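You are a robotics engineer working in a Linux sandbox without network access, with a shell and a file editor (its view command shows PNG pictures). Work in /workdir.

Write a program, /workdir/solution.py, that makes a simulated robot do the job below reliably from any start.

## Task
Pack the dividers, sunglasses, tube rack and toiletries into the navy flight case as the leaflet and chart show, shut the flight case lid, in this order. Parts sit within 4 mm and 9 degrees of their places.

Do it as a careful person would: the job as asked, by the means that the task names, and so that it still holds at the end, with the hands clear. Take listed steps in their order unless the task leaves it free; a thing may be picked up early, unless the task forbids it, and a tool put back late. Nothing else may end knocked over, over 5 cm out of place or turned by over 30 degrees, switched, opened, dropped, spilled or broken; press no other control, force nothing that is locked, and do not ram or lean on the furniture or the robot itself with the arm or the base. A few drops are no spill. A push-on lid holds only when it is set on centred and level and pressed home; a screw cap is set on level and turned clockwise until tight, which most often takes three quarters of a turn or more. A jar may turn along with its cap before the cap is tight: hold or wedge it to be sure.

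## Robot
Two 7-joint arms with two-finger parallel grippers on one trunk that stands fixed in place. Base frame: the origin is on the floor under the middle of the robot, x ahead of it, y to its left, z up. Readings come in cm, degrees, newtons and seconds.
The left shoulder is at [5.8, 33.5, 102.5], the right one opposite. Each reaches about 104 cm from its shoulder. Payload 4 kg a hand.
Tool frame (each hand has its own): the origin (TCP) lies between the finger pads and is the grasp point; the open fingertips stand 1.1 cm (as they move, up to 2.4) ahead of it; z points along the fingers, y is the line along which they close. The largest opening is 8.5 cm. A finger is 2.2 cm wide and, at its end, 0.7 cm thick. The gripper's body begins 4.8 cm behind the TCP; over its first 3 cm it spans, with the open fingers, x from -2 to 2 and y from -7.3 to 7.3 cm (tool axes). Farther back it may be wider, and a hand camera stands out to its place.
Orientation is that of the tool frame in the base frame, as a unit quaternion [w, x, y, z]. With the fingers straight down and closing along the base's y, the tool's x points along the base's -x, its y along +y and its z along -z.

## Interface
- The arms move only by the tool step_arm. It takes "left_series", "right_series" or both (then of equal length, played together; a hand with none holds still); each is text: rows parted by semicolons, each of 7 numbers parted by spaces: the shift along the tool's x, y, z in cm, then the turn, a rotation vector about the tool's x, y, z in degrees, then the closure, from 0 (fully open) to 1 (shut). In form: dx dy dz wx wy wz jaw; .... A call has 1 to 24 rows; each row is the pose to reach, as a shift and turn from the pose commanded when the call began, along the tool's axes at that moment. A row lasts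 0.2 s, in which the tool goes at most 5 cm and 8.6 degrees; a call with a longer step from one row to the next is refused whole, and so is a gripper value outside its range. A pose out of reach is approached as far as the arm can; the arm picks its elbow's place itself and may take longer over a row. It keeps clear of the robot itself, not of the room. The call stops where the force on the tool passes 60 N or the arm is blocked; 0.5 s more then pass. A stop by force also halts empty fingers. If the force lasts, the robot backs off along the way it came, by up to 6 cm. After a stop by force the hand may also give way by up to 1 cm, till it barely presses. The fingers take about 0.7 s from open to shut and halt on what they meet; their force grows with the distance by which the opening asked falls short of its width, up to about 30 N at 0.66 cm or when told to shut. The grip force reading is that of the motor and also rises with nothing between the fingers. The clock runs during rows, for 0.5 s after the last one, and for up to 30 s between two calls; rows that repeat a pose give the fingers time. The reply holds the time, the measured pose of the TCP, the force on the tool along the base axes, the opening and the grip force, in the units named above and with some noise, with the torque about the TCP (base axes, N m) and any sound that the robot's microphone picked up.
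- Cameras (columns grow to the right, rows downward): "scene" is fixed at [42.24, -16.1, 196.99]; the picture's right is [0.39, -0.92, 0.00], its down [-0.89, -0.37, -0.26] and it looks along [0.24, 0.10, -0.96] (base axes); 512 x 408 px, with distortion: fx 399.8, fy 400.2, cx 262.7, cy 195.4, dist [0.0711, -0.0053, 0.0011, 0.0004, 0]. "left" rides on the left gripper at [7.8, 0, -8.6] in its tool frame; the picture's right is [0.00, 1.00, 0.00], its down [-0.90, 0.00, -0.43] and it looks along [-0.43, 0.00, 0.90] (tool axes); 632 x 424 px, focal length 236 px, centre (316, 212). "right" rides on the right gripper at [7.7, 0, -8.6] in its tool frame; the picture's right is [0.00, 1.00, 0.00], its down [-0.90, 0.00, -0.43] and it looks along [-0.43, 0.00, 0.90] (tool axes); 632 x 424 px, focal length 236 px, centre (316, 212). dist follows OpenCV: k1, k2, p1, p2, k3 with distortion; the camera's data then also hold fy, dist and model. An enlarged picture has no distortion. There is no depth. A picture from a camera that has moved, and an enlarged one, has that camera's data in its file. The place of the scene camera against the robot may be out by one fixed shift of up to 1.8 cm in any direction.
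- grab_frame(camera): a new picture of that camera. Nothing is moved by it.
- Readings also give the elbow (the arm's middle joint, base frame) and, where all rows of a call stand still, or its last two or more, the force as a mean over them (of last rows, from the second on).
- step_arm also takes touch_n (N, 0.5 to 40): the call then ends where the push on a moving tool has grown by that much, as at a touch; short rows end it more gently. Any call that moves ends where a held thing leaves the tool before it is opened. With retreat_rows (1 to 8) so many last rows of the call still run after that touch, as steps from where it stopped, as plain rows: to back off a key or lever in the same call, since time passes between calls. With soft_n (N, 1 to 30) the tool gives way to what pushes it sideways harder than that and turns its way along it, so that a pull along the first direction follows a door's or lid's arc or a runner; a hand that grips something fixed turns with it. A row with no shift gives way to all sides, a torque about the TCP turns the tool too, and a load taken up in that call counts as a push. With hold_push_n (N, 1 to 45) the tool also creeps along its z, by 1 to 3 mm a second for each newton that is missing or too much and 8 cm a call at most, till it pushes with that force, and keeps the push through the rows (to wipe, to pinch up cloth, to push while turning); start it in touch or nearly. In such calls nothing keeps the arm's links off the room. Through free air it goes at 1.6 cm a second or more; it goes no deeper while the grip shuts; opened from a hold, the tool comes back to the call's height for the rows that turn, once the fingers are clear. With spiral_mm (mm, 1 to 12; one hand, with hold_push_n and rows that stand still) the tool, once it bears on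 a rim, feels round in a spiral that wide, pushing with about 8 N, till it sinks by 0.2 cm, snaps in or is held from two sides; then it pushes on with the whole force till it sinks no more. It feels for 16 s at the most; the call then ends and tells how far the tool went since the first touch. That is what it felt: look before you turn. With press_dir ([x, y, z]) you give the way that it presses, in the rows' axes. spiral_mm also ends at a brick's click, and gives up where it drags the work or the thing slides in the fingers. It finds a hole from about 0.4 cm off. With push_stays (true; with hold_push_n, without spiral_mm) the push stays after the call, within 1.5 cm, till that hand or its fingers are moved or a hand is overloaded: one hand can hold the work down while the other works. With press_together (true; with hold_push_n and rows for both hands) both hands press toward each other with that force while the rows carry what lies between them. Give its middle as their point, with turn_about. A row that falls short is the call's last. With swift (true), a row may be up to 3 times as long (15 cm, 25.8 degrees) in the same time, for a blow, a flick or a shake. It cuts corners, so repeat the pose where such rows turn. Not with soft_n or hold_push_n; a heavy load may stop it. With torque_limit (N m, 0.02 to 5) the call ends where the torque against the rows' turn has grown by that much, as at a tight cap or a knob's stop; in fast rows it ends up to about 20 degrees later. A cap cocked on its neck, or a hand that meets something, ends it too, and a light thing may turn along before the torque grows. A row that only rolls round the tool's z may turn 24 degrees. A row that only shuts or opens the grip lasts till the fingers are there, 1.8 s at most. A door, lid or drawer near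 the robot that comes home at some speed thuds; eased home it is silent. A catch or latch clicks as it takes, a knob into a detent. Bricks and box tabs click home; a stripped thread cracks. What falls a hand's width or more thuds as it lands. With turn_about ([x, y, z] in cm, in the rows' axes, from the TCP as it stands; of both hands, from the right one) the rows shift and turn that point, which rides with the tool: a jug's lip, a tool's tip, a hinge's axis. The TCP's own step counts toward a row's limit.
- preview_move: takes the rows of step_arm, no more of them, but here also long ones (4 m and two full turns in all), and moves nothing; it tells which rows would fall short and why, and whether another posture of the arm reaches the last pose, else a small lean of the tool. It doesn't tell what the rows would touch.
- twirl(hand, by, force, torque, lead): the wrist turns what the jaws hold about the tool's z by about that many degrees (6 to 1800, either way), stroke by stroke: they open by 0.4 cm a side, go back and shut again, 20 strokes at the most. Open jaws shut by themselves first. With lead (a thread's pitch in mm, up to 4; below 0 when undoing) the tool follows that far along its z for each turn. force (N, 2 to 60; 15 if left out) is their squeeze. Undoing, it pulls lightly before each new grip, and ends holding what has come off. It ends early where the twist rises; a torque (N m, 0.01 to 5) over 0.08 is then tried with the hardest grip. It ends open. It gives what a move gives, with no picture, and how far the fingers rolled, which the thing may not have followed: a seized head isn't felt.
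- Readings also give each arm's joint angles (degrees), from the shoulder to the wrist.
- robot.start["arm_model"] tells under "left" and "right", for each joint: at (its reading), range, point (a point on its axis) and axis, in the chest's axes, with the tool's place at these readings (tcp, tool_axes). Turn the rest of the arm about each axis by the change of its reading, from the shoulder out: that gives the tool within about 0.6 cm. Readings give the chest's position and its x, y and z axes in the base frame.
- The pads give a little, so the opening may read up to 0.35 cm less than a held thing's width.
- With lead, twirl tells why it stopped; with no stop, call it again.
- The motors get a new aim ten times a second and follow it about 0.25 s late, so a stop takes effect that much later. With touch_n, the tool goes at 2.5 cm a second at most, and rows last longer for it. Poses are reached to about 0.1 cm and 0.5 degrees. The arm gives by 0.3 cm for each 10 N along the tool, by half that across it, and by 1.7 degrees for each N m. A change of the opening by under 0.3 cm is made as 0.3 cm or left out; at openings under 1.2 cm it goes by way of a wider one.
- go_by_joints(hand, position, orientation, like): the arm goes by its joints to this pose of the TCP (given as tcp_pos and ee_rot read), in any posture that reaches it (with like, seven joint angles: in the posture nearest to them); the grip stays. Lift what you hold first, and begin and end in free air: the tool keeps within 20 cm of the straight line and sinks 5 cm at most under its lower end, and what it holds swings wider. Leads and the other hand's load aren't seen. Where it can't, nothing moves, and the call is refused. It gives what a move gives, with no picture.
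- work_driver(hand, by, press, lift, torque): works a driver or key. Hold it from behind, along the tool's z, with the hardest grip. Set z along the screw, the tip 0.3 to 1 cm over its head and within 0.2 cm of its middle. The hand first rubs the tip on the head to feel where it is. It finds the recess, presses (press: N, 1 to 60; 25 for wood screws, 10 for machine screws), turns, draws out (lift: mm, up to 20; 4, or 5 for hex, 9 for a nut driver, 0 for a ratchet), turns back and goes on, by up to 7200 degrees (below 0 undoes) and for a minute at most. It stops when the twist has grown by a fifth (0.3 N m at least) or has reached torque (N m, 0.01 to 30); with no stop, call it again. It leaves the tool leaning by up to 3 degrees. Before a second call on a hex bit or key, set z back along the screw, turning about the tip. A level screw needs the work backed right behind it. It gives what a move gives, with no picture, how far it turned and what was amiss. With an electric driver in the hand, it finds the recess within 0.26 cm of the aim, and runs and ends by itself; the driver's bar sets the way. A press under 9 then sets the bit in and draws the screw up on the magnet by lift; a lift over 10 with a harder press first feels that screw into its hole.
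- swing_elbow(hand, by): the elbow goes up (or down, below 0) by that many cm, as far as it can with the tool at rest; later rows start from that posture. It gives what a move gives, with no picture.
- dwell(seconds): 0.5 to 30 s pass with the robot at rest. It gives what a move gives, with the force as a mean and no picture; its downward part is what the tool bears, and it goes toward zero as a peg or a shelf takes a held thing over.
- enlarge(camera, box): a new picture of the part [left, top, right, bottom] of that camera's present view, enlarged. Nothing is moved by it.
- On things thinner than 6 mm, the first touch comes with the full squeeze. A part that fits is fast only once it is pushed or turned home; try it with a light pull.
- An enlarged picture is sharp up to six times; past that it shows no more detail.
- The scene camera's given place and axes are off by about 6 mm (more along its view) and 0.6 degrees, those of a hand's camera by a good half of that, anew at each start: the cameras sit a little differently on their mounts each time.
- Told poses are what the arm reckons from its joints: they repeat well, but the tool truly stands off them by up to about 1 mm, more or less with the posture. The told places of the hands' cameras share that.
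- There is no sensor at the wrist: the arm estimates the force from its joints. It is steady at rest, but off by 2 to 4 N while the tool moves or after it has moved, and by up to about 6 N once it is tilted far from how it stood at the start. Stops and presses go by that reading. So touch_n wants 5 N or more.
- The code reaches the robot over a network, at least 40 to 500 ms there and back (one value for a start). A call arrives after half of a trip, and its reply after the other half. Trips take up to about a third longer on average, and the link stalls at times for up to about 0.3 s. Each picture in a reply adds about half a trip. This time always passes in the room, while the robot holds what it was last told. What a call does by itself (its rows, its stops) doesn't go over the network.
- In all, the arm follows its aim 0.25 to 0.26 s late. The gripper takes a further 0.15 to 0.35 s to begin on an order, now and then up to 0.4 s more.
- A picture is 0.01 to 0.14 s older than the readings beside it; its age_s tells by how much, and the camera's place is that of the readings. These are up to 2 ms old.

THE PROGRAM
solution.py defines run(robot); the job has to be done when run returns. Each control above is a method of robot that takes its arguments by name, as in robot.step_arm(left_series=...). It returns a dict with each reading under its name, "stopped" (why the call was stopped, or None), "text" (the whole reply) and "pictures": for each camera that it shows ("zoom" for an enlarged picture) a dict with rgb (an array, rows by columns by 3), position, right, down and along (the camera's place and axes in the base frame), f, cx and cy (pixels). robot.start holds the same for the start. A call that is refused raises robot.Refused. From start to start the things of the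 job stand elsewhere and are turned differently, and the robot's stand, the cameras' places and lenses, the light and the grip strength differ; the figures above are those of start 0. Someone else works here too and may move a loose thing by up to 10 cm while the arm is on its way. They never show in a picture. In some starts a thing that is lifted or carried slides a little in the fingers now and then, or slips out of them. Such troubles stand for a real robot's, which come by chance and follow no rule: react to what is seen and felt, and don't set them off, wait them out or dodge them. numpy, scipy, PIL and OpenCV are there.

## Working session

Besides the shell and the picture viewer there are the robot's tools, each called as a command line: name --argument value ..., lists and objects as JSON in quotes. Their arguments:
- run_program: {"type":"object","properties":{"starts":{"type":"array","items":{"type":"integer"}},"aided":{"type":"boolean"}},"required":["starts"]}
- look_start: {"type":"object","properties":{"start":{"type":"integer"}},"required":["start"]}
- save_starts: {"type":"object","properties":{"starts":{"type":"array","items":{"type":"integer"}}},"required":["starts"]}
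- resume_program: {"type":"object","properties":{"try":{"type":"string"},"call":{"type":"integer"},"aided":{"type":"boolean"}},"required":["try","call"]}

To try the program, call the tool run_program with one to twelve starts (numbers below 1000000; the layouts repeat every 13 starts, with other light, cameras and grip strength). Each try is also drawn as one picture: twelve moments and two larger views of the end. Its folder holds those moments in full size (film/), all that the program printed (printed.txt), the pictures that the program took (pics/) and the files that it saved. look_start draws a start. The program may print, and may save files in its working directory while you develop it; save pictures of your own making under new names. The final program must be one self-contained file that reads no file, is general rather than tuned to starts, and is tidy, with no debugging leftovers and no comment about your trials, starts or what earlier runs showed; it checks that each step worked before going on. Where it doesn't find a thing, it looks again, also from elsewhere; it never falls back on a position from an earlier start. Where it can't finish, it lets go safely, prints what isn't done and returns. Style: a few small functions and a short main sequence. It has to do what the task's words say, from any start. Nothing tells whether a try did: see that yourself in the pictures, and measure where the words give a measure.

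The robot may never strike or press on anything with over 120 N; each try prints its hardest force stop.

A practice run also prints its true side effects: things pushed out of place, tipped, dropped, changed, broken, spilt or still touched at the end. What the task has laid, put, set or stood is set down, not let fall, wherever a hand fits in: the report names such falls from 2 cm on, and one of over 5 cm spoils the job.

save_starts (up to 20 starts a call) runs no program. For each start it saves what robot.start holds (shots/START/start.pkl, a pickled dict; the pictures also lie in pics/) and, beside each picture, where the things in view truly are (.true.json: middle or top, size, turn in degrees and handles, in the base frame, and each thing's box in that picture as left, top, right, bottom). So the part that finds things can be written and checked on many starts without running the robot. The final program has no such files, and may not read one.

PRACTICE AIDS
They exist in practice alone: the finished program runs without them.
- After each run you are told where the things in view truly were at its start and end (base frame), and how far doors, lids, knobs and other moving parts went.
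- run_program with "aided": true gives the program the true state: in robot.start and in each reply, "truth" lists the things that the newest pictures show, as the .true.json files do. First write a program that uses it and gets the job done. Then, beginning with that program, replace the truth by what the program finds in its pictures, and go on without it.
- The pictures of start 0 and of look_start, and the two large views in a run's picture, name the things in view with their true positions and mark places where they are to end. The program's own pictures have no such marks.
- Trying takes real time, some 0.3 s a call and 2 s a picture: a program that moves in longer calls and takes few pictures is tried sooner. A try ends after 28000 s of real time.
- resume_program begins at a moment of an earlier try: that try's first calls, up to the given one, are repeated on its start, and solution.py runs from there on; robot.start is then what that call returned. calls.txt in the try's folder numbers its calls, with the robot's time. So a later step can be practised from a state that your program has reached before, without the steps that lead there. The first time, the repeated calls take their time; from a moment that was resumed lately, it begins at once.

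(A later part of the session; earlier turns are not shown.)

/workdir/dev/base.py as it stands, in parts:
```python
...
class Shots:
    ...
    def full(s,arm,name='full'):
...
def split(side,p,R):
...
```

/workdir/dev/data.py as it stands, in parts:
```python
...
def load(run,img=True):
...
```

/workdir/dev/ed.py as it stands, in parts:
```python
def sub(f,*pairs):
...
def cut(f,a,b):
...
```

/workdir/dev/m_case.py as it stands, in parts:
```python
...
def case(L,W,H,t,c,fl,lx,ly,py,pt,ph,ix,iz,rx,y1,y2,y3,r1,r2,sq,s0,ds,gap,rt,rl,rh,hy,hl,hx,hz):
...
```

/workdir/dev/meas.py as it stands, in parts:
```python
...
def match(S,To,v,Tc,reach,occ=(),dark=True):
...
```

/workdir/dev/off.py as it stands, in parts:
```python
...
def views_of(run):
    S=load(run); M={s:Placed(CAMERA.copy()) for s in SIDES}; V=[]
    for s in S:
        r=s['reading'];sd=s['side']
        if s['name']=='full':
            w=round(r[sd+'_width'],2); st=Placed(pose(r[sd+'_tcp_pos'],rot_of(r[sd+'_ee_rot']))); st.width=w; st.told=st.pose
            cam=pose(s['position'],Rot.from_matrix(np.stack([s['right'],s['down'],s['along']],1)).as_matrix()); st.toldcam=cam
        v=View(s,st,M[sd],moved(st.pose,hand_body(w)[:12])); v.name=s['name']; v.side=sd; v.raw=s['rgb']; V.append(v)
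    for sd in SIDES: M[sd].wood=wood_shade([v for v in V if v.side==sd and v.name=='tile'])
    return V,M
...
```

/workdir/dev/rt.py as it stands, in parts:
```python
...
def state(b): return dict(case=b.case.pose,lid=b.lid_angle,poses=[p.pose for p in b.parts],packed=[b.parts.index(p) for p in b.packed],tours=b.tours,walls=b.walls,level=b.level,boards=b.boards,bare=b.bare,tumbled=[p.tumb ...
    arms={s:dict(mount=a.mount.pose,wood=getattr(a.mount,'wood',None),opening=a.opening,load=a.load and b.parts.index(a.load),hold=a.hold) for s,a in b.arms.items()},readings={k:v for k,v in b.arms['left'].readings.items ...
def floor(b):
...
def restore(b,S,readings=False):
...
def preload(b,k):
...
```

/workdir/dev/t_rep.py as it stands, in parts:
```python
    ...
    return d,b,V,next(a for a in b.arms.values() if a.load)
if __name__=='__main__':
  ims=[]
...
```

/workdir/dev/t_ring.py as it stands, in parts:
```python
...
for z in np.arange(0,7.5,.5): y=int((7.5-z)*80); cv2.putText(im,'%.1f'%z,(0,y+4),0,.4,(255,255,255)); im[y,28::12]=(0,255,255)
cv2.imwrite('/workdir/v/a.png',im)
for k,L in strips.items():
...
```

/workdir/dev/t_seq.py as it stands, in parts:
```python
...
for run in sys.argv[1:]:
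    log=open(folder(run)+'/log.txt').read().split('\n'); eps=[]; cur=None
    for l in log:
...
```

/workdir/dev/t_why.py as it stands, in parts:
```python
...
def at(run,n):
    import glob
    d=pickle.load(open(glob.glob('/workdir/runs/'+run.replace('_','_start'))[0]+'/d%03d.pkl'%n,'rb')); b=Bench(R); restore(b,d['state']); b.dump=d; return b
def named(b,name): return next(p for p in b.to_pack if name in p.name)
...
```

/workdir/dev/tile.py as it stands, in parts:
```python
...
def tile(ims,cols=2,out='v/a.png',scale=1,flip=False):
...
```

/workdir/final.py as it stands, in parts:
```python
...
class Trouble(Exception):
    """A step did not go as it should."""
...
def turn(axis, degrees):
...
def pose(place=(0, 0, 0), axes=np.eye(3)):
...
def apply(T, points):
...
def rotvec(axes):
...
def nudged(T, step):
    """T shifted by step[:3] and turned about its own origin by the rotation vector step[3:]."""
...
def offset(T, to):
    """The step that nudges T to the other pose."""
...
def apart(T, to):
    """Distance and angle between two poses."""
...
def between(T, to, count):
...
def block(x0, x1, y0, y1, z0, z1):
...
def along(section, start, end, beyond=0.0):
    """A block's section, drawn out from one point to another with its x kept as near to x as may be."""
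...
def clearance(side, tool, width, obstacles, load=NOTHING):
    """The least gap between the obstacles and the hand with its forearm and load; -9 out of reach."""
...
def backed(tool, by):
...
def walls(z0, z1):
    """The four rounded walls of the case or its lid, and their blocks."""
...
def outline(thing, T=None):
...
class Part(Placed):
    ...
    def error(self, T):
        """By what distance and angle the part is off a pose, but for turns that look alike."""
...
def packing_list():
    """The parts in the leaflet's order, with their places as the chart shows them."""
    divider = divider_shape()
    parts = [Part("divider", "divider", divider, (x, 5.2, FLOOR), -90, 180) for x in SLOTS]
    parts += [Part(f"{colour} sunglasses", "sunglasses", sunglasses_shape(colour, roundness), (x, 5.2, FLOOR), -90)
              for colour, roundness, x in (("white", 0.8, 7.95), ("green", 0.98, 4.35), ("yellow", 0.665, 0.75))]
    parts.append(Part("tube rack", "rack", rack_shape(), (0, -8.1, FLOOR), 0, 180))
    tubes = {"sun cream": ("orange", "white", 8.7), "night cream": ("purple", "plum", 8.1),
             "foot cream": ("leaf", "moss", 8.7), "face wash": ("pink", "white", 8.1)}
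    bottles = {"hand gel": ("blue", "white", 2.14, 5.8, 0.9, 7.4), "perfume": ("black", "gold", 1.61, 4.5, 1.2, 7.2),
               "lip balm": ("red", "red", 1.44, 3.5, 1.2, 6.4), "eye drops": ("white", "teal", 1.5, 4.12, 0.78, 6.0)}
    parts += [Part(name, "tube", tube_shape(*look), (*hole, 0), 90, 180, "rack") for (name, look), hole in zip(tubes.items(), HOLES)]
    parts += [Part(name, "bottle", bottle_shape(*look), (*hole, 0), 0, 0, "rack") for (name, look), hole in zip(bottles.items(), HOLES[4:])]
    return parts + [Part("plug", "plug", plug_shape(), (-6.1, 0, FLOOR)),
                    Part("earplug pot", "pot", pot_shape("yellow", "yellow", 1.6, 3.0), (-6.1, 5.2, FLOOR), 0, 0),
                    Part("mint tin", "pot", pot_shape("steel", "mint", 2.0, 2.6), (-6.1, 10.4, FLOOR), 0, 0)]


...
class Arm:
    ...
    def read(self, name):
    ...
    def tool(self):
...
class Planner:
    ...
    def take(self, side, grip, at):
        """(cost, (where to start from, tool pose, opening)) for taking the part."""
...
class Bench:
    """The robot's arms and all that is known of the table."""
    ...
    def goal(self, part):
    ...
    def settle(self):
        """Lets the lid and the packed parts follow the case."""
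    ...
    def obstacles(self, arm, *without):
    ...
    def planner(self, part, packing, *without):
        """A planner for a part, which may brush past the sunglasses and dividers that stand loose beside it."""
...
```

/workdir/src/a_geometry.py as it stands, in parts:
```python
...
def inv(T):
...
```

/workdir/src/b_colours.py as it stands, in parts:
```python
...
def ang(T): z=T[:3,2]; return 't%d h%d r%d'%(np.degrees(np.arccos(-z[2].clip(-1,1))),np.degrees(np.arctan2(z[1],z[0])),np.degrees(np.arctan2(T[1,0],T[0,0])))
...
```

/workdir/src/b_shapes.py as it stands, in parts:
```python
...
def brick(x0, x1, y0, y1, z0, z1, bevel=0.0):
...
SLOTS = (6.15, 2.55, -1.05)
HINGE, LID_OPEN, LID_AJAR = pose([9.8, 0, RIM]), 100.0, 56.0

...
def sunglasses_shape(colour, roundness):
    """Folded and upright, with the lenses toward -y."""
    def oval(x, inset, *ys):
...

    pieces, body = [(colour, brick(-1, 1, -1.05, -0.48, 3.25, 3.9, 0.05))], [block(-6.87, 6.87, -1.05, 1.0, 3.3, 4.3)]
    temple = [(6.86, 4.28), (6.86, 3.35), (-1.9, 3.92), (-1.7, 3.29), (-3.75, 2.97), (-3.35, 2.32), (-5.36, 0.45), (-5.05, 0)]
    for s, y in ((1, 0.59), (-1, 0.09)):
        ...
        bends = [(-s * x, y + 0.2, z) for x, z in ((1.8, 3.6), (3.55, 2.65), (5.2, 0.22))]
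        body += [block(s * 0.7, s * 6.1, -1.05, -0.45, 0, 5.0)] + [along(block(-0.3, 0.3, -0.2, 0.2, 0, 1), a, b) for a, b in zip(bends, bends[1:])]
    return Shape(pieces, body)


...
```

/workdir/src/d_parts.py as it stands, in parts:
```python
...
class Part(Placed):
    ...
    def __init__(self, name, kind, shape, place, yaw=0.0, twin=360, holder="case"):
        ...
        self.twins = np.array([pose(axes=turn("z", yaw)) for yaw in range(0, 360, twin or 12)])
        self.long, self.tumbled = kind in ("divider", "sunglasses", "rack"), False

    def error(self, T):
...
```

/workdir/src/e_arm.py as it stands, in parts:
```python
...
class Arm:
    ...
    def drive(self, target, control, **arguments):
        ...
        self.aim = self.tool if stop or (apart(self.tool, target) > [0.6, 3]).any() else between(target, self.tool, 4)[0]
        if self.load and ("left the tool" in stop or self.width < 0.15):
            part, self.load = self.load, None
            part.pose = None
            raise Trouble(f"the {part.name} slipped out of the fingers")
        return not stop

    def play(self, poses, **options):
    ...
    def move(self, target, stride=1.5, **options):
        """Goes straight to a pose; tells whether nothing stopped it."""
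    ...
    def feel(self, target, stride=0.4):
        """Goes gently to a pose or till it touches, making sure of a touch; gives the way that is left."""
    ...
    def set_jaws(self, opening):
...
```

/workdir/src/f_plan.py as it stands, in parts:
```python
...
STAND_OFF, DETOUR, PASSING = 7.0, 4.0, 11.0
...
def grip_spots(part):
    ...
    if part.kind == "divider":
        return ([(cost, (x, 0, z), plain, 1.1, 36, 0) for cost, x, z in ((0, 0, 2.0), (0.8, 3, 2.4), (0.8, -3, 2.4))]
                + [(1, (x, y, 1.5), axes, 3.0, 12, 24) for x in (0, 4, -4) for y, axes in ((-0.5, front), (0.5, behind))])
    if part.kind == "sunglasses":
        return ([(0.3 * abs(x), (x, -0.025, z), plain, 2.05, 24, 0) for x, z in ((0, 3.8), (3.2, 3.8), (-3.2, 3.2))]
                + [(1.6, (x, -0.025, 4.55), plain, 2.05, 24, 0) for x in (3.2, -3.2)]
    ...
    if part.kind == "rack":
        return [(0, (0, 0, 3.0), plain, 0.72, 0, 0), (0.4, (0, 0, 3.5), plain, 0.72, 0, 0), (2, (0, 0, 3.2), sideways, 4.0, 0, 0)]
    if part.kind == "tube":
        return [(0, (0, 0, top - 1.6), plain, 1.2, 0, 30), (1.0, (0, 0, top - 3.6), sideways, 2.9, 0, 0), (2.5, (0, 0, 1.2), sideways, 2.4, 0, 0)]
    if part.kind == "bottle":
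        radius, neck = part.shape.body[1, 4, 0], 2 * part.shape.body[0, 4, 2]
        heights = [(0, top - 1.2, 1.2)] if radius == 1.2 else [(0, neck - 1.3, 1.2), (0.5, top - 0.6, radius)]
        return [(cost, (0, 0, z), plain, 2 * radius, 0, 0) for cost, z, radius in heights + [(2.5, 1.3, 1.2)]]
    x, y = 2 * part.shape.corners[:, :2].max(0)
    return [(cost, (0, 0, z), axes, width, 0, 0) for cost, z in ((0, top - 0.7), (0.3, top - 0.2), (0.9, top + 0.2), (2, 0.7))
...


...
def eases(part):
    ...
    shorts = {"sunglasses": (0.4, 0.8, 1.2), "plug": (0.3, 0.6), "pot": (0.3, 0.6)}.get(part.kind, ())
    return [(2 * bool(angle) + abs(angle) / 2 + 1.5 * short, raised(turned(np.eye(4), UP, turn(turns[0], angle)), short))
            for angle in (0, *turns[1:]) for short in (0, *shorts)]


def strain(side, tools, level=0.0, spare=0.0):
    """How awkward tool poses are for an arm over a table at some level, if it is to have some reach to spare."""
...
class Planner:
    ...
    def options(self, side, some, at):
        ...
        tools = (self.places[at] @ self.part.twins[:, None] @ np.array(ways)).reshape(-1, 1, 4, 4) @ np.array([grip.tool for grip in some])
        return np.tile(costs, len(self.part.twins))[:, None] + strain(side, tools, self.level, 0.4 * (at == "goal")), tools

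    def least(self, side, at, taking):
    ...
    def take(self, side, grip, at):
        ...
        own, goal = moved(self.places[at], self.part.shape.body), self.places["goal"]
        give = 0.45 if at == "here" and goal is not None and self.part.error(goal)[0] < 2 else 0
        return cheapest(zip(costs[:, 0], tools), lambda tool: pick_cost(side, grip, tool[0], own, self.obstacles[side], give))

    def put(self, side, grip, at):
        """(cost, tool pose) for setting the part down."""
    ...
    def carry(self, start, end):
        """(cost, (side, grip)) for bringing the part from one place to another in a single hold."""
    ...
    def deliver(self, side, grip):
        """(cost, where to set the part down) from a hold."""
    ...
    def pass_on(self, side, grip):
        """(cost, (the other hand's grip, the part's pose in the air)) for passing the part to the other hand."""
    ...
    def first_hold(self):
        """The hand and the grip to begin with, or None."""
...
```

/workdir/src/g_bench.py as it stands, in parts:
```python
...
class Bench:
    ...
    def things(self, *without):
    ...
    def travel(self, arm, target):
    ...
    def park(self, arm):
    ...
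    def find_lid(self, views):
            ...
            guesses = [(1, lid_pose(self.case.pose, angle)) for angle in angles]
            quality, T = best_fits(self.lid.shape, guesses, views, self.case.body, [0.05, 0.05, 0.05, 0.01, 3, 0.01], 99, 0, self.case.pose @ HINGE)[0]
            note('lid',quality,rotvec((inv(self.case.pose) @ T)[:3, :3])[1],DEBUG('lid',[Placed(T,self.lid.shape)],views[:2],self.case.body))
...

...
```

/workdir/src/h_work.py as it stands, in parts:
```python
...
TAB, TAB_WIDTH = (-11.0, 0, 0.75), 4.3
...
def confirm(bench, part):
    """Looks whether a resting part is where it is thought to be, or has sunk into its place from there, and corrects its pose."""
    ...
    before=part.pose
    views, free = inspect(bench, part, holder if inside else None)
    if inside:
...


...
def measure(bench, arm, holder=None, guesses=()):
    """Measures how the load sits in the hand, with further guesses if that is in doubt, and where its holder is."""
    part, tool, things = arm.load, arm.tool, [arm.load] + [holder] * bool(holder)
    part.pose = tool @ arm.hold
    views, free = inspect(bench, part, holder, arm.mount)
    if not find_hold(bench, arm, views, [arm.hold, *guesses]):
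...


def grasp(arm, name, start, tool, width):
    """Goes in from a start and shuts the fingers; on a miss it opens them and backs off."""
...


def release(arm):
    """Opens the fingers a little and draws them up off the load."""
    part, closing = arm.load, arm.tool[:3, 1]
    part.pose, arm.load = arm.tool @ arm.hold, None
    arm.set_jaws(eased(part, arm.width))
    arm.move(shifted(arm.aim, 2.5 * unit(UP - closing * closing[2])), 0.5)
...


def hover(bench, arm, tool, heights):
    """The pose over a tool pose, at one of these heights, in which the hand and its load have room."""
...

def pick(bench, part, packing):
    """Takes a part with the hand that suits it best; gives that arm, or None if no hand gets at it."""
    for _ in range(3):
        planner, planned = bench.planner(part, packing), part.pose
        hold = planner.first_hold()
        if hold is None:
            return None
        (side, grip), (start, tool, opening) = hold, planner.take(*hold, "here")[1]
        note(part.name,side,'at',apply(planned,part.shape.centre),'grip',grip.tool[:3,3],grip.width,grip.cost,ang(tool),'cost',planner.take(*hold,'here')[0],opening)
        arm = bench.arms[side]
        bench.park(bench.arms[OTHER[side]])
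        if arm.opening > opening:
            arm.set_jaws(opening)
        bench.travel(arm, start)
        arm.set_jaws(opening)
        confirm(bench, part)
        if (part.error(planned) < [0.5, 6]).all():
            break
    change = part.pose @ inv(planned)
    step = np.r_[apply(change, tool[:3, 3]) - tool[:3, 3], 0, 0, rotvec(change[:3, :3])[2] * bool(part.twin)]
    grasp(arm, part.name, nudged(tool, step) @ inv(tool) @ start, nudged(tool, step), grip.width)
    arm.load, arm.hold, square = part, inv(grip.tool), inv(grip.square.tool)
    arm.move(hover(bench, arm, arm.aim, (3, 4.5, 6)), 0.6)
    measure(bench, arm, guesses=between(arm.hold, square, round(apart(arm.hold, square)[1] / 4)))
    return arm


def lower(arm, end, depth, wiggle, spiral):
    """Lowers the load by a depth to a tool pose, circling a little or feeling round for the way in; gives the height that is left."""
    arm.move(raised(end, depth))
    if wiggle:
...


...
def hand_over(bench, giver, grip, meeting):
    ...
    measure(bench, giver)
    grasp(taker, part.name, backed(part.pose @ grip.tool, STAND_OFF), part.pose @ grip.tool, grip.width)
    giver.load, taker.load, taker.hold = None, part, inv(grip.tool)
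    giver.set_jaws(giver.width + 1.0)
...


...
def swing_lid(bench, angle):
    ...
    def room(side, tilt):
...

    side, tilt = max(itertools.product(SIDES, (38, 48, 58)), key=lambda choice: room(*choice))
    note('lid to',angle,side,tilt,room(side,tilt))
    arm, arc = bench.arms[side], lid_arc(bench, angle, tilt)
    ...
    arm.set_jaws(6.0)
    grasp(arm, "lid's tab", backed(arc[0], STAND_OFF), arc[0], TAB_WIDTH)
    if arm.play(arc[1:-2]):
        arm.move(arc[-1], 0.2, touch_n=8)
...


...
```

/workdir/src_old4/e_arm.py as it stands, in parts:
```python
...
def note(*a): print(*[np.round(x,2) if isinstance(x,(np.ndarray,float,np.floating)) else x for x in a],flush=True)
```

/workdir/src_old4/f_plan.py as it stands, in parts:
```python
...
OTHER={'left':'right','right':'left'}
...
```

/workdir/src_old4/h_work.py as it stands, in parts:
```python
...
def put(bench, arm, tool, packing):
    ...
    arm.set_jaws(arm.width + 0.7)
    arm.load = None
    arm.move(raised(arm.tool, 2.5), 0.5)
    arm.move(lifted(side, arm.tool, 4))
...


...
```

```bash
cd /workdir/dev; export OMP_NUM_THREADS=1 OPENBLAS_NUM_THREADS=1; cat > t_x.py <<'E'
from t_why import *
import glob,re
rows=[]
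for f in sorted(glob.glob('/workdir/runs/0[12][0789]_start*')):
    if f.split('/')[-1][:3] not in('018','019','020'): continue
    L=open(f+'/log.txt').read().split('\n')
    for i,l in enumerate(L):
        if l.startswith('  confirm') and L[i-1].startswith('  measure') and any(x.startswith('  down') for x in L[i-4:i]):
            n=int(re.search('#(\d+)',l)[1]); m=int(re.search('#(\d+)',L[i-1])[1])
            d=pickle.load(open(f+'/d%03d.pkl'%n,'rb'))
            if 'sungl' not in d['things'][0][0]: continue
            e=pickle.load(open(f+'/d%03d.pkl'%m,'rb'))
            b=Bench(R); restore(b,d['state']); p=next(q for q in b.parts if q.name==d['things'][0][0])
            if p.error(b.goal(p))[0]>2: continue
            def rel(T,case):
                G=case@p.place; D=inv(G)@T; return np.r_[apply(D,p.shape.centre)-p.shape.centre,rotvec(D[:3,:3])]
            a=[s for s,v in e['state']['arms'].items() if v['load'] is not None][0]; H=inv(e['things'][0][1])@pose(e['state']['readings'][a+'_tcp_pos'],Rotation.from_quat(np.roll(e['state']['readings'][a+'_ee_rot'],-1)).as_matrix())
            rows.append((p.name[:5],f[-10:].replace('_start',' '),'rel',rel(e['things'][0][1],e['state']['case']).round(1),'end',rel(p.pose,b.case.pose).round(2),'tcp',H[:3,3].round(1),'lean %.0f w %.2f'%(np.degrees(np.arcsin(H[1,2])),e['state']['readings'][a+'_width'])))
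for r in sorted(rows,key=lambda r:r[0]):
    if r[0]=='yello' or np.linalg.norm(r[5][:3])>.2: print(*r)
print(len(rows))
E
python t_x.py 2>&1 | sed 's/  */ /g'
```

```text
/workdir/dev/t_x.py:9: SyntaxWarning: invalid escape sequence '\d'
 n=int(re.search('#(\d+)',l)[1]); m=int(re.search('#(\d+)',L[i-1])[1])
/workdir/dev/t_x.py:9: SyntaxWarning: invalid escape sequence '\d'
 n=int(re.search('#(\d+)',l)[1]); m=int(re.search('#(\d+)',L[i-1])[1])
green 19 28 rel [ 0.1 0.1 0.4 -0.8 -0.3 -0.4] end [ 0.05 0.25 -0.02 0.79 0.14 0.42] tcp [ 0. -0.1 5.2] lean 3 w 2.08
green 19 29 rel [ 0. 0.1 0.5 0.7 -0.1 0.3] end [ 0. 0.22 -0.05 1.57 0.05 0.48] tcp [-0.5 -0.1 5.3] lean 1 w 2.08
green 19 31 rel [ 0. 0.1 0.3 1. -0. -0.3] end [-0.01 0.25 -0.06 2.03 0.23 -0.07] tcp [-0. -0. 5.2] lean -0 w 2.09
white 18 26 rel [ 0.1 -0.1 1.3 2. 0.1 -0. ] end [ 0.09 -0.02 0.81 1.17 0.77 -0.08] tcp [-0.1 -0. 5.3] lean 1 w 2.08
white 18 27 rel [ 0. -0. 0.4 -2.1 0.2 0.1] end [-0.02 0.05 0.2 -1.72 -0.43 -0.51] tcp [-3.3 0.1 6.1] lean 1 w 2.08
white 19 31 rel [-0.1 -0. 1.2 -0.7 0.3 0. ] end [-0.13 0.18 -0.09 -0.23 0.33 0.39] tcp [-0. -0.1 5.3] lean 5 w 2.12
white 20 34 rel [ 0. 0. 0.7 0.2 -0.1 0.1] end [ 0.02 0.2 -0.1 -0.11 0.2 0.24] tcp [ 0. -0.4 5.5] lean 11 w 2.20
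white 20 35 rel [ 0. -0.1 1.2 3.7 0. 0.1] end [-0.07 0.16 -0.12 -0.44 0.15 0.45] tcp [-0. 0. 5.3] lean 0 w 2.08
white 20 38 rel [-0. 0. 1.2 0.4 -0.2 -0.3] end [ 0.43 0.06 -0.1 1.4 -0.15 0.29] tcp [4.1 0.1 5.7] lean -1 w 2.09
white 20 40 rel [ 0. -0. 0.8 0.2 0.1 -0.2] end [-0.29 -0.04 -0.07 -0.97 0.14 -0.67] tcp [-3.5 0.1 6.1] lean -1 w 2.07
white 20 42 rel [ 0. 0. 0.4 0.1 -0.1 0.2] end [-0.14 0.17 -0.14 0.03 0.14 0.13] tcp [-3.9 -0.6 6.2] lean 6 w 1.60
yello 18 26 rel [ 0. -0. 0.6 -2.4 0.6 0.1] end [ 0.07 0.02 0.28 -2.76 -0.1 1.7 ] tcp [ 3.6 -0.1 5.2] lean 2 w 2.08
yello 18 27 rel [ 0.1 0.1 1.4 0.7 -1.6 -0. ] end [-0.09 -0.01 0.83 -0.25 0.05 0.03] tcp [0.9 0. 5.2] lean -0 w 2.08
yello 19 28 rel [ 0. -0. 0.8 -1.6 0.6 -0.2] end [-0.08 0.21 -0.03 -1.51 0.07 0.71] tcp [ 0.6 -0.1 5. ] lean 2 w 2.08
yello 19 29 rel [ 0. -0.1 0.5 -1.7 -0.5 -0. ] end [ 0.03 0.08 -0.02 0.29 -0.08 -0.13] tcp [ 0.5 -0. 5.2] lean 3 w 2.08
yello 19 30 rel [ 0.1 -0. 0.5 0.2 -0. -0. ] end [ 0.32 0.17 -0.05 0.7 0.08 1.74] tcp [ 4.2 -0.1 5. ] lean 0 w 2.07
yello 19 31 rel [-0. 0. 1.3 0. 0.1 0. ] end [ 0.04 -0.31 0. -8.16 -0.06 0.73] tcp [-0.4 0.2 5.2] lean -9 w 2.23
yello 20 32 rel [-0. 0.1 1.2 0.5 0.4 0.1] end [-0.1 0.38 -0.06 0.16 0.1 3.01] tcp [-0.3 -0.4 5.4] lean 13 w 2.24
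yello 20 32 rel [ 0. 0.1 1.2 -2.3 -0.1 -0.2] end [-0.45 0.06 -0.03 -0.44 0.17 -1. ] tcp [-3.2 -0. 6. ] lean 2 w 2.07
yello 20 32 rel [ 0. -0. -0. -0.1 0.2 -0.3] end [ 0.02 -0.04 -0.02 -0.39 0.1 -0.23] tcp [ 0. -0. 5.5] lean 1 w 2.07
yello 20 33 rel [ 0. -0. 0.4 -1.8 -0.6 -0.3] end [0.05 0.07 0.01 0.34 0.04 0.09] tcp [ 1. -0. 5.1] lean 1 w 2.07
yello 20 34 rel [ 0. 0. 0.2 -1.9 0. -0.2] end [ 0. 0.05 -0.04 -1.33 0.17 -0.24] tcp [ 0. -0. 5.3] lean 2 w 2.03
yello 20 35 rel [-0. 0. 1.2 0.1 0.4 0.2] end [-0.12 0.39 -0.06 0.13 -0.12 3.39] tcp [-0. -0.5 5.4] lean 12 w 2.25
yello 20 36 rel [ 0. -0. 0.2 -1.8 0. 0.1] end [-0. 0.01 -0.05 0.16 0.11 0.09] tcp [-0. -0.1 5.3] lean 2 w 2.07
yello 20 37 rel [ 0. 0.1 1.2 0.6 -0.1 -0.1] end [-0.1 0.33 -0.04 0.12 0.13 3.69] tcp [-0. -0.5 5.3] lean 13 w 2.27
yello 20 37 rel [-0. 0. 1.2 0.5 0.3 -0.1] end [-0.36 0.02 -0.01 -0.77 0.1 -1.55] tcp [-3.3 -0.1 6.1] lean 1 w 2.06
yello 20 37 rel [ 0. 0. -0. -1.2 0. 0.2] end [ 0.01 0.03 -0.02 -0.64 0.09 0.22] tcp [-0.1 -0.1 5.7] lean 2 w 2.06
yello 20 39 rel [ 0. 0.1 0.9 -0.3 0.5 -0.2] end [ 0.31 0.32 -0.01 -0.16 0.07 2.41] tcp [ 3.7 -0.2 6.2] lean 6 w 2.09
yello 20 39 rel [ 0. 0.1 -0. -0.4 0.4 -0.2] end [ 0.01 0.05 -0.05 -0.02 0.26 -0.23] tcp [-3.3 -0.3 6.1] lean 2 w 1.55
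yello 20 40 rel [ 0.1 0. 1.2 0. 0.1 -0.2] end [ 0.52 0.04 -0.04 -0.61 0.07 0.41] tcp [ 4.3 -0. 6.1] lean 0 w 2.07
yello 20 40 rel [-0. 0. -0. -1.3 -0. -0. ] end [-0.04 -0.01 -0.03 -1.42 0.05 0.09] tcp [-0. 0. 5.6] lean 1 w 2.07
yello 20 42 rel [ 0.1 -0.1 1.3 -1.9 -0.7 -0.2] end [-0.31 0.06 -0.01 0.71 -0.1 -0.54] tcp [-2.6 -0.2 6. ] lean 3 w 2.08
52
```

```bash
cd /workdir/dev; export OMP_NUM_THREADS=1 OPENBLAS_NUM_THREADS=1; cp -r /workdir/src /workdir/src_old7; cat > lay.py <<'E'
from t_why import *
COL={'divider':(60,110,170),'white':(255,255,255),'green':(60,160,40),'yellow':(40,210,240),'tube rack':(220,220,220)}
def sketch(b,extra=(),k=3):
    im=np.full((72*k,134*k,3),(110,160,200),np.uint8)
    def poly(P,c,fill=True):
        q=cv2.convexHull(np.int32(np.c_[(67-P[:,1])*k,(116-P[:,0])*k])); cv2.fillConvexPoly(im,q,c) if fill else cv2.polylines(im,[q],True,c,1)
    def corners(B): return np.array([B[3]+(s*np.where(B[4]==0,B[4,0],B[4]))@B[:3] for s in itertools.product((1,-1),repeat=3)])
    for B in b.boards: c=corners(B); poly(c[c[:,2]<80],(200,200,200),False)
    for B in b.walls[2:]: poly(corners(B),(50,60,80))
    poly(outline(b.case),(90,50,30)); poly(outline(b.lid),(130,80,50))
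    for p in b.parts:
        if p.pose is not None: poly(outline(p),COL.get(p.name,COL.get(p.name.split()[0],{'tube':(200,0,200),'bottle':(0,0,220)}.get(p.kind,(0,120,255)))))
    for p in extra: poly(outline(p),(0,0,0),False)
    return im
def sheet(ims,n=4):
    ims=ims+[0*ims[0]]*(-len(ims)%n); cv2.imwrite('/workdir/v/a.png',np.vstack([np.hstack(ims[i:i+n]) for i in range(0,len(ims),n)]))
if __name__=='__main__':
    ims=[]
    for k in range(13):
        b=Bench(R); preload(b,k); im=sketch(b); cv2.putText(im,str(k),(4,16),0,.6,(0,0,0),2); ims.append(im)
    sheet(ims)
E
python lay.py
```

```text
(no output)
```

View /workdir/v/a.png

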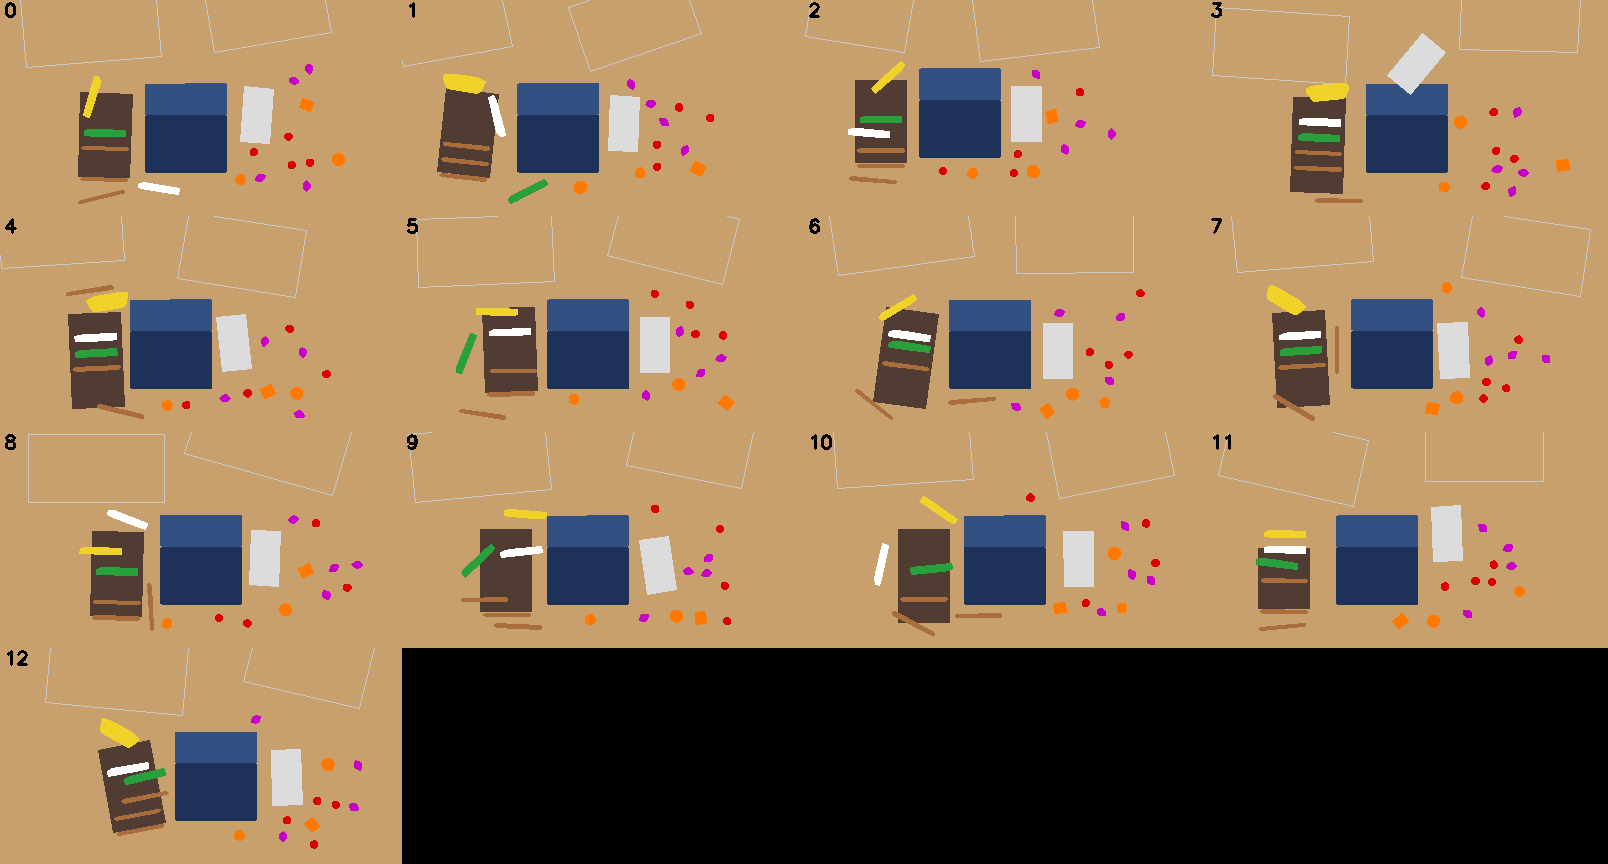

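```bash
cd /workdir/dev; cat > t_x.py <<'E'
import glob,re,collections,numpy as np
S=collections.defaultdict(list)
for f in sorted(glob.glob('/workdir/runs/0[12][0-9]_start*/log.txt')):
    if int(f.split('/')[-2][:3])<16: continue
    name=''
    for l in open(f):
        m=re.match(r'(\S.*) (left|right) at ',l)
        if m: name=m[1].split()[-1]
        if l.startswith('lid to'): name='lid'
        m=re.match(r'  gripped (\S+) of (\S+)',l)
        if m: S[name,float(m[2])].append(float(m[1])-float(m[2]))
for k,v in sorted(S.items()): v=np.sort(v); print(k,len(v),v[:2].round(2),np.median(v).round(2),v[-4:].round(2))
E
python t_x.py; cat ed.py
```

```text
('balm', 2.4) 14 [-0.06 -0.06] -0.02 [0.   0.01 0.01 0.01]
('cream', 1.2) 58 [0. 0.] 0.2 [0.43 0.48 0.48 0.48]
('cream', 2.9) 6 [0.19 0.19] 0.24 [0.21 0.26 0.26 0.3 ]
('divider', 1.1) 51 [-0.03 -0.03] -0.02 [0.02 0.02 0.03 0.94]
('divider', 3.0) 2 [0. 0.] 0.0 [0. 0.]
('drops', 1.56) 13 [-0.01 -0.01] 0.01 [0.04 0.04 0.05 0.05]
('gel', 2.4) 12 [-0.06 -0.05] -0.03 [-0.03 -0.01  0.01  0.02]
('lid', 4.3) 19 [0.09 0.09] 0.1 [0.11 0.11 0.11 0.11]
('perfume', 2.4) 12 [-0.06 -0.05] -0.02 [0.   0.01 0.01 0.02]
('plug', 3.4) 10 [-0.01 -0.01] 0.0 [0. 0. 0. 0.]
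('plug', 4.0) 4 [-0.01 -0.01] -0.0 [-0.01 -0.01  0.    0.  ]
('pot', 3.2) 14 [-3.2  -0.07] -0.03 [0. 0. 0. 0.]
('rack', 0.72) 14 [0.08 0.08] 0.08 [0.09 0.09 0.09 0.1 ]
('sunglasses', 0.55) 6 [-0.55  0.28] 0.29 [0.29 0.29 0.29 0.3 ]
('sunglasses', 0.6) 2 [0. 0.] 0.0 [0. 0.]
('sunglasses', 2.05) 64 [-1.37 -1.3 ] 0.03 [0.23 0.26 0.28 0.31]
('sunglasses', 5.0) 2 [0.32 0.57] 0.45 [0.32 0.57]
('tin', 4.0) 12 [-0.05 -0.04] -0.0 [0. 0. 0. 0.]
('wash', 1.2) 13 [-0.04  0.05] 0.16 [0.24 0.25 0.4  0.4 ]
def sub(f,*pairs):
    f=f if f.startswith('/') else '/workdir/src/'+f
    s=open(f).read()
    for a,b in pairs:
        assert s.count(a)==1,(f,a,s.count(a)); s=s.replace(a,b)
    open(f,'w').write(s)
def cut(f,a,b):
    s=open('/workdir/src/'+f).read(); i=s.index(a); return s[i:s.index(b,i)] if b else s[i:]
```

```bash
cd /workdir/dev; export OMP_NUM_THREADS=1 OPENBLAS_NUM_THREADS=1; cat > e1.py <<'E'
from ed import *
sub('b_shapes.py',
('''    pieces, body = [(colour, brick(-1, 1, -1.05, -0.48, 3.25, 3.9, 0.05))], [block(-6.87, 6.87, -1.05, 1.0, 3.3, 4.3)]
''','''    pieces = [(colour, brick(-1, 1, -1.05, -0.48, 3.25, 3.9, 0.05))]
    body = [block(-6.1, 6.1, -1.05, -0.45, 1.1, 3.9), block(-6.87, 6.87, 0.09, 1.0, 3.3, 4.25)]
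'''),
('''        body += [block(s * 0.7, s * 6.1, -1.05, -0.45, 0, 5.0)] + [along(block(-0.3, 0.3, -0.2, 0.2, 0, 1), a, b) for a, b in zip(bends, bends[1:])]
''','''        body += [block(s * 1.25, s * 5.55, -1.05, -0.45, 0, 5.0), block(s * 5.7, s * 6.87, -1.05, 0.1, 3.3, 4.25)]
        body += [along(block(-0.3, 0.3, -0.2, 0.2, 0, 1), a, b) for a, b in zip(bends, bends[1:])]
'''),
('100.0, 56.0','100.0, 54.0'))
sub('d_parts.py',('''        self.long, self.tumbled = kind in ("divider", "sunglasses", "rack"), False
''','''        self.long, self.tumbled, self.misses = kind in ("divider", "sunglasses", "rack"), False, []
'''))
sub('f_plan.py',
('''for cost, x, z in ((0, 0, 2.0), (0.8, 3, 2.4), (0.8, -3, 2.4))]''','''for cost, x in ((0, 0), (0.8, 3), (0.8, -3))]'''),
('''[(cost, (x, 0, z), plain, 1.1, 36, 0)''','''[(cost, (x, 0, 2.6), plain, 1.1, 36, 0)'''),
('((0, 3.8), (3.2, 3.8), (-3.2, 3.2))','((0, 4.15), (3.2, 4.15), (-3.2, 3.2))'),
('''        return [(0, (0, 0, 3.0), plain, 0.72, 0, 0), (0.4, (0, 0, 3.5), plain, 0.72, 0, 0), (2, (0, 0, 3.2), sideways, 4.0, 0, 0)]
''','''        return ([(0, (0, 0, 3.0), plain, 0.72, 0, 0), (0.4, (0, 0, 3.5), plain, 0.72, 0, 20), (2, (0, 0, 3.4), sideways, 4.0, 0, 20)]
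                + [(3, (x, y, 0.75), turn("z", yaw) @ front, 1.5, 6, 0) for x, y, yaw in ((0, -4, 0), (8.2, 0, 90))])
'''),
('''        return [(0, (0, 0, top - 1.6), plain, 1.2, 0, 30), (1.0, (0, 0, top - 3.6), sideways, 2.9, 0, 0), (2.5, (0, 0, 1.2), sideways, 2.4, 0, 0)]
''','''        return ([(0, (0, 0, top - 1.6), plain, 1.2, 0, 30), (1, (0, 0, top - 3.6), sideways, 2.9, 0, 0), (2, (0, 0.6, top - 3.6), sideways, 2.9, 0, 12)]
                + [(2.5, turn("z", yaw) @ [0.5, 0, 1.1], turn("z", yaw), 2.36, 0, 0) for yaw in range(0, 180, 15)])
'''),
('''        return [(cost, (0, 0, z), plain, 2 * radius, 0, 0) for cost, z, radius in heights + [(2.5, 1.3, 1.2)]]
''','''        return [(cost + x, (x, 0, z), plain, 2 * radius, 0, 0) for cost, z, radius in heights + [(2.5, 1.3, 1.2)] for x in (0, 0.55)]
'''),
('abs(angle) / 2 + 1.5 * short','abs(angle) / 2 + 2.5 * short'),
('''        return np.tile(costs, len(self.part.twins))[:, None] + strain(side, tools, self.level, 0.4 * (at == "goal")), tools
''','''        missed = sum(3.0 * (np.linalg.norm(tools[..., :3, 3] - miss, axis=-1) < 1) for miss in self.part.misses)
        return np.tile(costs, len(self.part.twins))[:, None] + missed + strain(side, tools, self.level, 0.4 * (at == "goal")), tools
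'''),
('give = 0.45 if','give = 0.25 if'))
E
python e1.py; cat > t_x.py <<'E'
from t_why import *
for k in range(13):
    b=Bench(R); preload(b,k); b.packed=b.parts[:3]; b.settle()
    for p in b.parts[3:6]:
        t0=time.process_time(); P=b.planner(p,True); h=P.first_hold()
        if h is None: print(k,p.name,'NONE')
        else:
            s,g=h; c,w=P.deliver(s,g); via=''
            if c>PASSING+2: _,(g,m)=P.pass_on(s,g); s=OTHER[s]; c,w=P.deliver(s,g); via='pass'
            if w!='goal': via+=' stage'; s,g=P.carry(w,'goal')[1]
            c,T=P.put(s,g,'goal'); o=offset(b.goal(p),T@inv(g.tool))
            print(k,p.name[:5],s[0],via,g.tool[:3,3].round(1),'lean %.0f'%np.degrees(np.arcsin(g.tool[1,2])),ang(T),'short %.1f tip %.0f gap %.2f'%(o[2],o[4],clearance(s,T,g.width+.6,P.obstacles[s])),'%.0fs'%(time.process_time()-t0))
        b.packed.append(p); b.settle()
E
python t_x.py
```

```text
0 white l  [ 0.  -0.3  5.6] lean 12 t11 h0 r-89 short 0.8 tip 0 gap 0.48 5s
0 green l  [ 0.  -0.   5.7] lean 0 t0 h-170 r-89 short 0.4 tip 0 gap 0.38 1s
0 yello l  [ 0.6 -0.2  5.5] lean 5 t25 h77 r92 short 0.8 tip 0 gap 0.43 1s
1 white l  [-0.4 -0.   5.6] lean 0 t16 h-89 r-89 short 0.4 tip 0 gap -0.12 3s
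1 green l  [ 0.  -0.   5.7] lean 0 t0 h-22 r-89 short 0.4 tip 0 gap 0.38 1s
1 yello r pass [ 1.1 -0.   5.2] lean 0 t44 h90 r-89 short 1.2 tip 0 gap 0.38 4s
2 white l  [ 3.2 -0.3  6. ] lean 12 t12 h0 r-90 short 0.4 tip 0 gap 0.48 4s
2 green l  [ 0.  -0.2  5.7] lean 6 t6 h0 r-90 short 0.4 tip -0 gap 0.47 0s
2 yello l  stage [ 0.6 -0.2  5.5] lean 5 t25 h77 r92 short 0.8 tip -0 gap 0.43 7s
3 white l  [ 0.  -0.3  5.6] lean 12 t12 h0 r-89 short 0.8 tip -0 gap 0.48 4s
3 green l  [ 0.  -0.2  5.7] lean 6 t6 h0 r-89 short 0.4 tip -0 gap 0.47 1s
3 yello r pass [ 0.4 -0.   5.6] lean 0 t15 h89 r-89 short 0.4 tip -0 gap 0.18 8s
4 white l  [ 0.  -0.2  5.7] lean 6 t6 h0 r-89 short 0.8 tip -0 gap 0.29 4s
4 green l  [ 0.  -0.   5.7] lean 0 t0 h-35 r-89 short 0.4 tip 0 gap 0.38 1s
4 yello r pass stage [ 0.2 -0.5  5.6] lean 18 t19 h24 r-87 short 0.8 tip -0 gap 0.36 8s
5 white l  [ 0.  -0.3  5.6] lean 12 t12 h0 r-90 short 0.8 tip 0 gap 0.48 4s
5 green l  [ 0.  -0.   5.7] lean 0 t0 h59 r-90 short 0.4 tip 0 gap 0.38 1s
5 yello l  [-0.4  0.3  5.6] lean -12 t19 h-125 r-86 short 0.4 tip -0 gap -0.01 1s
6 white l  [-3.2 -0.2  6.1] lean 6 t6 h0 r-89 short 0.4 tip 0 gap 0.29 9s
6 green l  [ 0.  -0.   5.7] lean 0 t0 h-65 r-89 short 0.4 tip 0 gap 0.38 1s
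6 yello l  [-0.6 -0.2  5.5] lean 5 t25 h-77 r-92 short 0.8 tip -0 gap 0.43 2s
7 white l  [ 0.  -0.2  5.7] lean 6 t6 h0 r-89 short 0.8 tip -0 gap 0.29 5s
7 green l  [ 0.  -0.   5.7] lean 0 t0 h-34 r-89 short 0.4 tip 0 gap 0.38 1s
7 yello r pass [ 0.6 -0.   5.5] lean 0 t24 h89 r-89 short 0.8 tip 0 gap 0.36 2s
8 white l  [ 0.  -0.5  5.6] lean 18 t18 h0 r-89 short 0.8 tip -0 gap 0.49 1s
8 green l  [ 0.  -0.2  5.7] lean 6 t6 h0 r-89 short 0.4 tip 0 gap 0.47 1s
8 yello l  [ 0.  -0.   5.7] lean 0 t0 h-73 r-89 short 0.4 tip 0 gap 0.38 1s
9 white l  [ 0.  -0.3  5.6] lean 12 t12 h0 r-89 short 0.8 tip 0 gap 0.48 4s
9 green l  [ 0.  -0.   5.7] lean 0 t0 h30 r-89 short 0.4 tip 0 gap 0.38 1s
9 yello l  [ 0.  -0.5  5.6] lean 18 t18 h0 r90 short 0.8 tip -0 gap 0.38 2s
10 white l  [ 0.  -0.3  5.6] lean 12 t12 h0 r-89 short 0.8 tip 0 gap 0.48 3s
10 green l  [ 0.  -0.2  5.7] lean 6 t6 h0 r-89 short 0.4 tip 0 gap 0.47 1s
10 yello l  stage [ 0.  -0.   5.7] lean 0 t0 h83 r-89 short 0.4 tip 0 gap 0.38 4s
11 white l  [ 0.  -0.2  5.7] lean 6 t6 h0 r-89 short 0.8 tip -0 gap 0.29 3s
11 green l  [ 0.  -0.   5.7] lean 0 t0 h40 r-89 short 0.4 tip 0 gap 0.38 1s
11 yello l  [ 0.2 -0.2  5.7] lean 6 t10 h53 r-89 short 0.4 tip -0 gap 0.33 1s
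12 white l  [-3.2 -0.3  6. ] lean 12 t12 h0 r-90 short 0.4 tip 0 gap 0.48 7s
12 green l  [-0.2 -0.2  5.7] lean 6 t10 h-53 r-90 short 0.4 tip 0 gap 0.33 1s
12 yello r pass [ 0.2 -0.   5.7] lean 0 t7 h89 r-90 short 0.4 tip -0 gap 0.28 2s
```

```bash
cd /workdir/dev; export OMP_NUM_THREADS=1 OPENBLAS_NUM_THREADS=1; cat > e1.py <<'E'
from ed import *
sub('e_arm.py',
('''        if self.load and ("left the tool" in stop or self.width < 0.15):
            part, self.load = self.load, None
            part.pose = None
            raise Trouble(f"the {part.name} slipped out of the fingers")
        return not stop
''','''        if part := self.load:
            part.pose = self.tool @ self.hold
            if "left the tool" in stop or self.width < 0.15:
                self.load = part.pose = None
                raise Trouble(f"the {part.name} slipped out of the fingers")
        return not stop
'''))
sub('g_bench.py',
('views, self.case.body, [0.05','views, self.things(self.lid), [0.05'))
sub('h_work.py',
('''    part.pose = tool @ arm.hold
    views, free = inspect''','''    views, free = inspect'''),
(cut('h_work.py','def grasp(','def release('),'''def grasp(arm, start, tool, width):
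    """Goes in from a start and shuts the fingers; tells whether they met the width, else opens them and backs off."""
    opening = arm.opening
    arm.move(start)
    if arm.feel(tool) < 0.6:
        arm.set_jaws(0)
        note('  gripped',arm.read('width'),'of',width,arm.read('gripper_force'),arm.read('wrist_force'))
        if max(0.2, 0.6 * width - 0.3) < arm.read("width") < width + 0.7:
            return True
        arm.set_jaws(opening)
    note('  MISSED',offset(tool,arm.tool)[:3])
    arm.move(start, 1.0)
    return False


'''),
('''    part.pose, arm.load = arm.tool @ arm.hold, None
''','''    arm.load = None
'''),
(cut('h_work.py','def pick(','def lower('),'''def pick(bench, part, packing):
    """Takes a part with the hand that suits it best; gives that arm, or None if no hand gets at it."""
    for _ in range(4):
        planner, planned = bench.planner(part, packing), part.pose
        hold = planner.first_hold()
        if hold is None:
            return None
        (side, grip), (start, tool, opening) = hold, planner.take(*hold, "here")[1]
        note(part.name,side,'at',apply(planned,part.shape.centre),'grip',grip.tool[:3,3],grip.width,grip.cost,ang(tool),'cost',planner.take(*hold,'here')[0],opening)
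        arm = bench.arms[side]
        bench.park(bench.arms[OTHER[side]])
        if arm.opening > opening:
            arm.set_jaws(opening)
        bench.travel(arm, start)
        arm.set_jaws(opening)
        confirm(bench, part)
        if (part.error(planned) > [0.5, 6]).any():
            continue
        change = part.pose @ inv(planned)
        step = np.r_[apply(change, tool[:3, 3]) - tool[:3, 3], 0, 0, rotvec(change[:3, :3])[2] * bool(part.twin)]
        if grasp(arm, nudged(tool, step) @ inv(tool) @ start, nudged(tool, step), grip.width):
            arm.load, arm.hold, square = part, inv(grip.tool), inv(grip.square.tool)
            arm.move(hover(bench, arm, arm.aim, (3, 4.5, 6)), 0.6)
            measure(bench, arm, guesses=between(arm.hold, square, round(apart(arm.hold, square)[1] / 4)))
            return arm
        part.misses.append(tool[:3, 3])
    raise Trouble(f"the fingers do not get hold of the {part.name}")


'''),
('''    grasp(taker, part.name, backed(part.pose @ grip.tool, STAND_OFF), part.pose @ grip.tool, grip.width)
''','''    if not grasp(taker, backed(part.pose @ grip.tool, STAND_OFF), part.pose @ grip.tool, grip.width):
        raise Trouble(f"the {taker.side} hand missed the {part.name}")
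'''),
('''    grasp(arm, "lid's tab", backed(arc[0], STAND_OFF), arc[0], TAB_WIDTH)
''','''    if not grasp(arm, backed(arc[0], STAND_OFF), arc[0], TAB_WIDTH):
        raise Trouble("the fingers missed the lid's tab")
'''),
('''    side, tilt = max(itertools.product(SIDES, (38, 48, 58)), key=lambda choice: room(*choice))
''','''    side, tilt = max(((side, tilt) for side in SIDES for tilt in (38, 48, 58) if not bench.arms[side].load), key=lambda choice: room(*choice))
'''))
E
python e1.py; sed -n '/^def clear_way/,/^def let_go/p' ../src/h_work.py | head -5
```

```text
def clear_way(bench, part):
    """Moves aside what keeps the hands from a part: the open lid, or a part that is to be packed later."""
    others = [other for other in bench.to_pack if other is not part and other.pose is not None] + [bench.lid] * bool(bench.lid_angle > 80)
    for other in sorted(others, key=lambda other: gaps(part.body, other.body, 30.0).min())[:5]:
        if bench.planner(part, False, other).first_hold():
```

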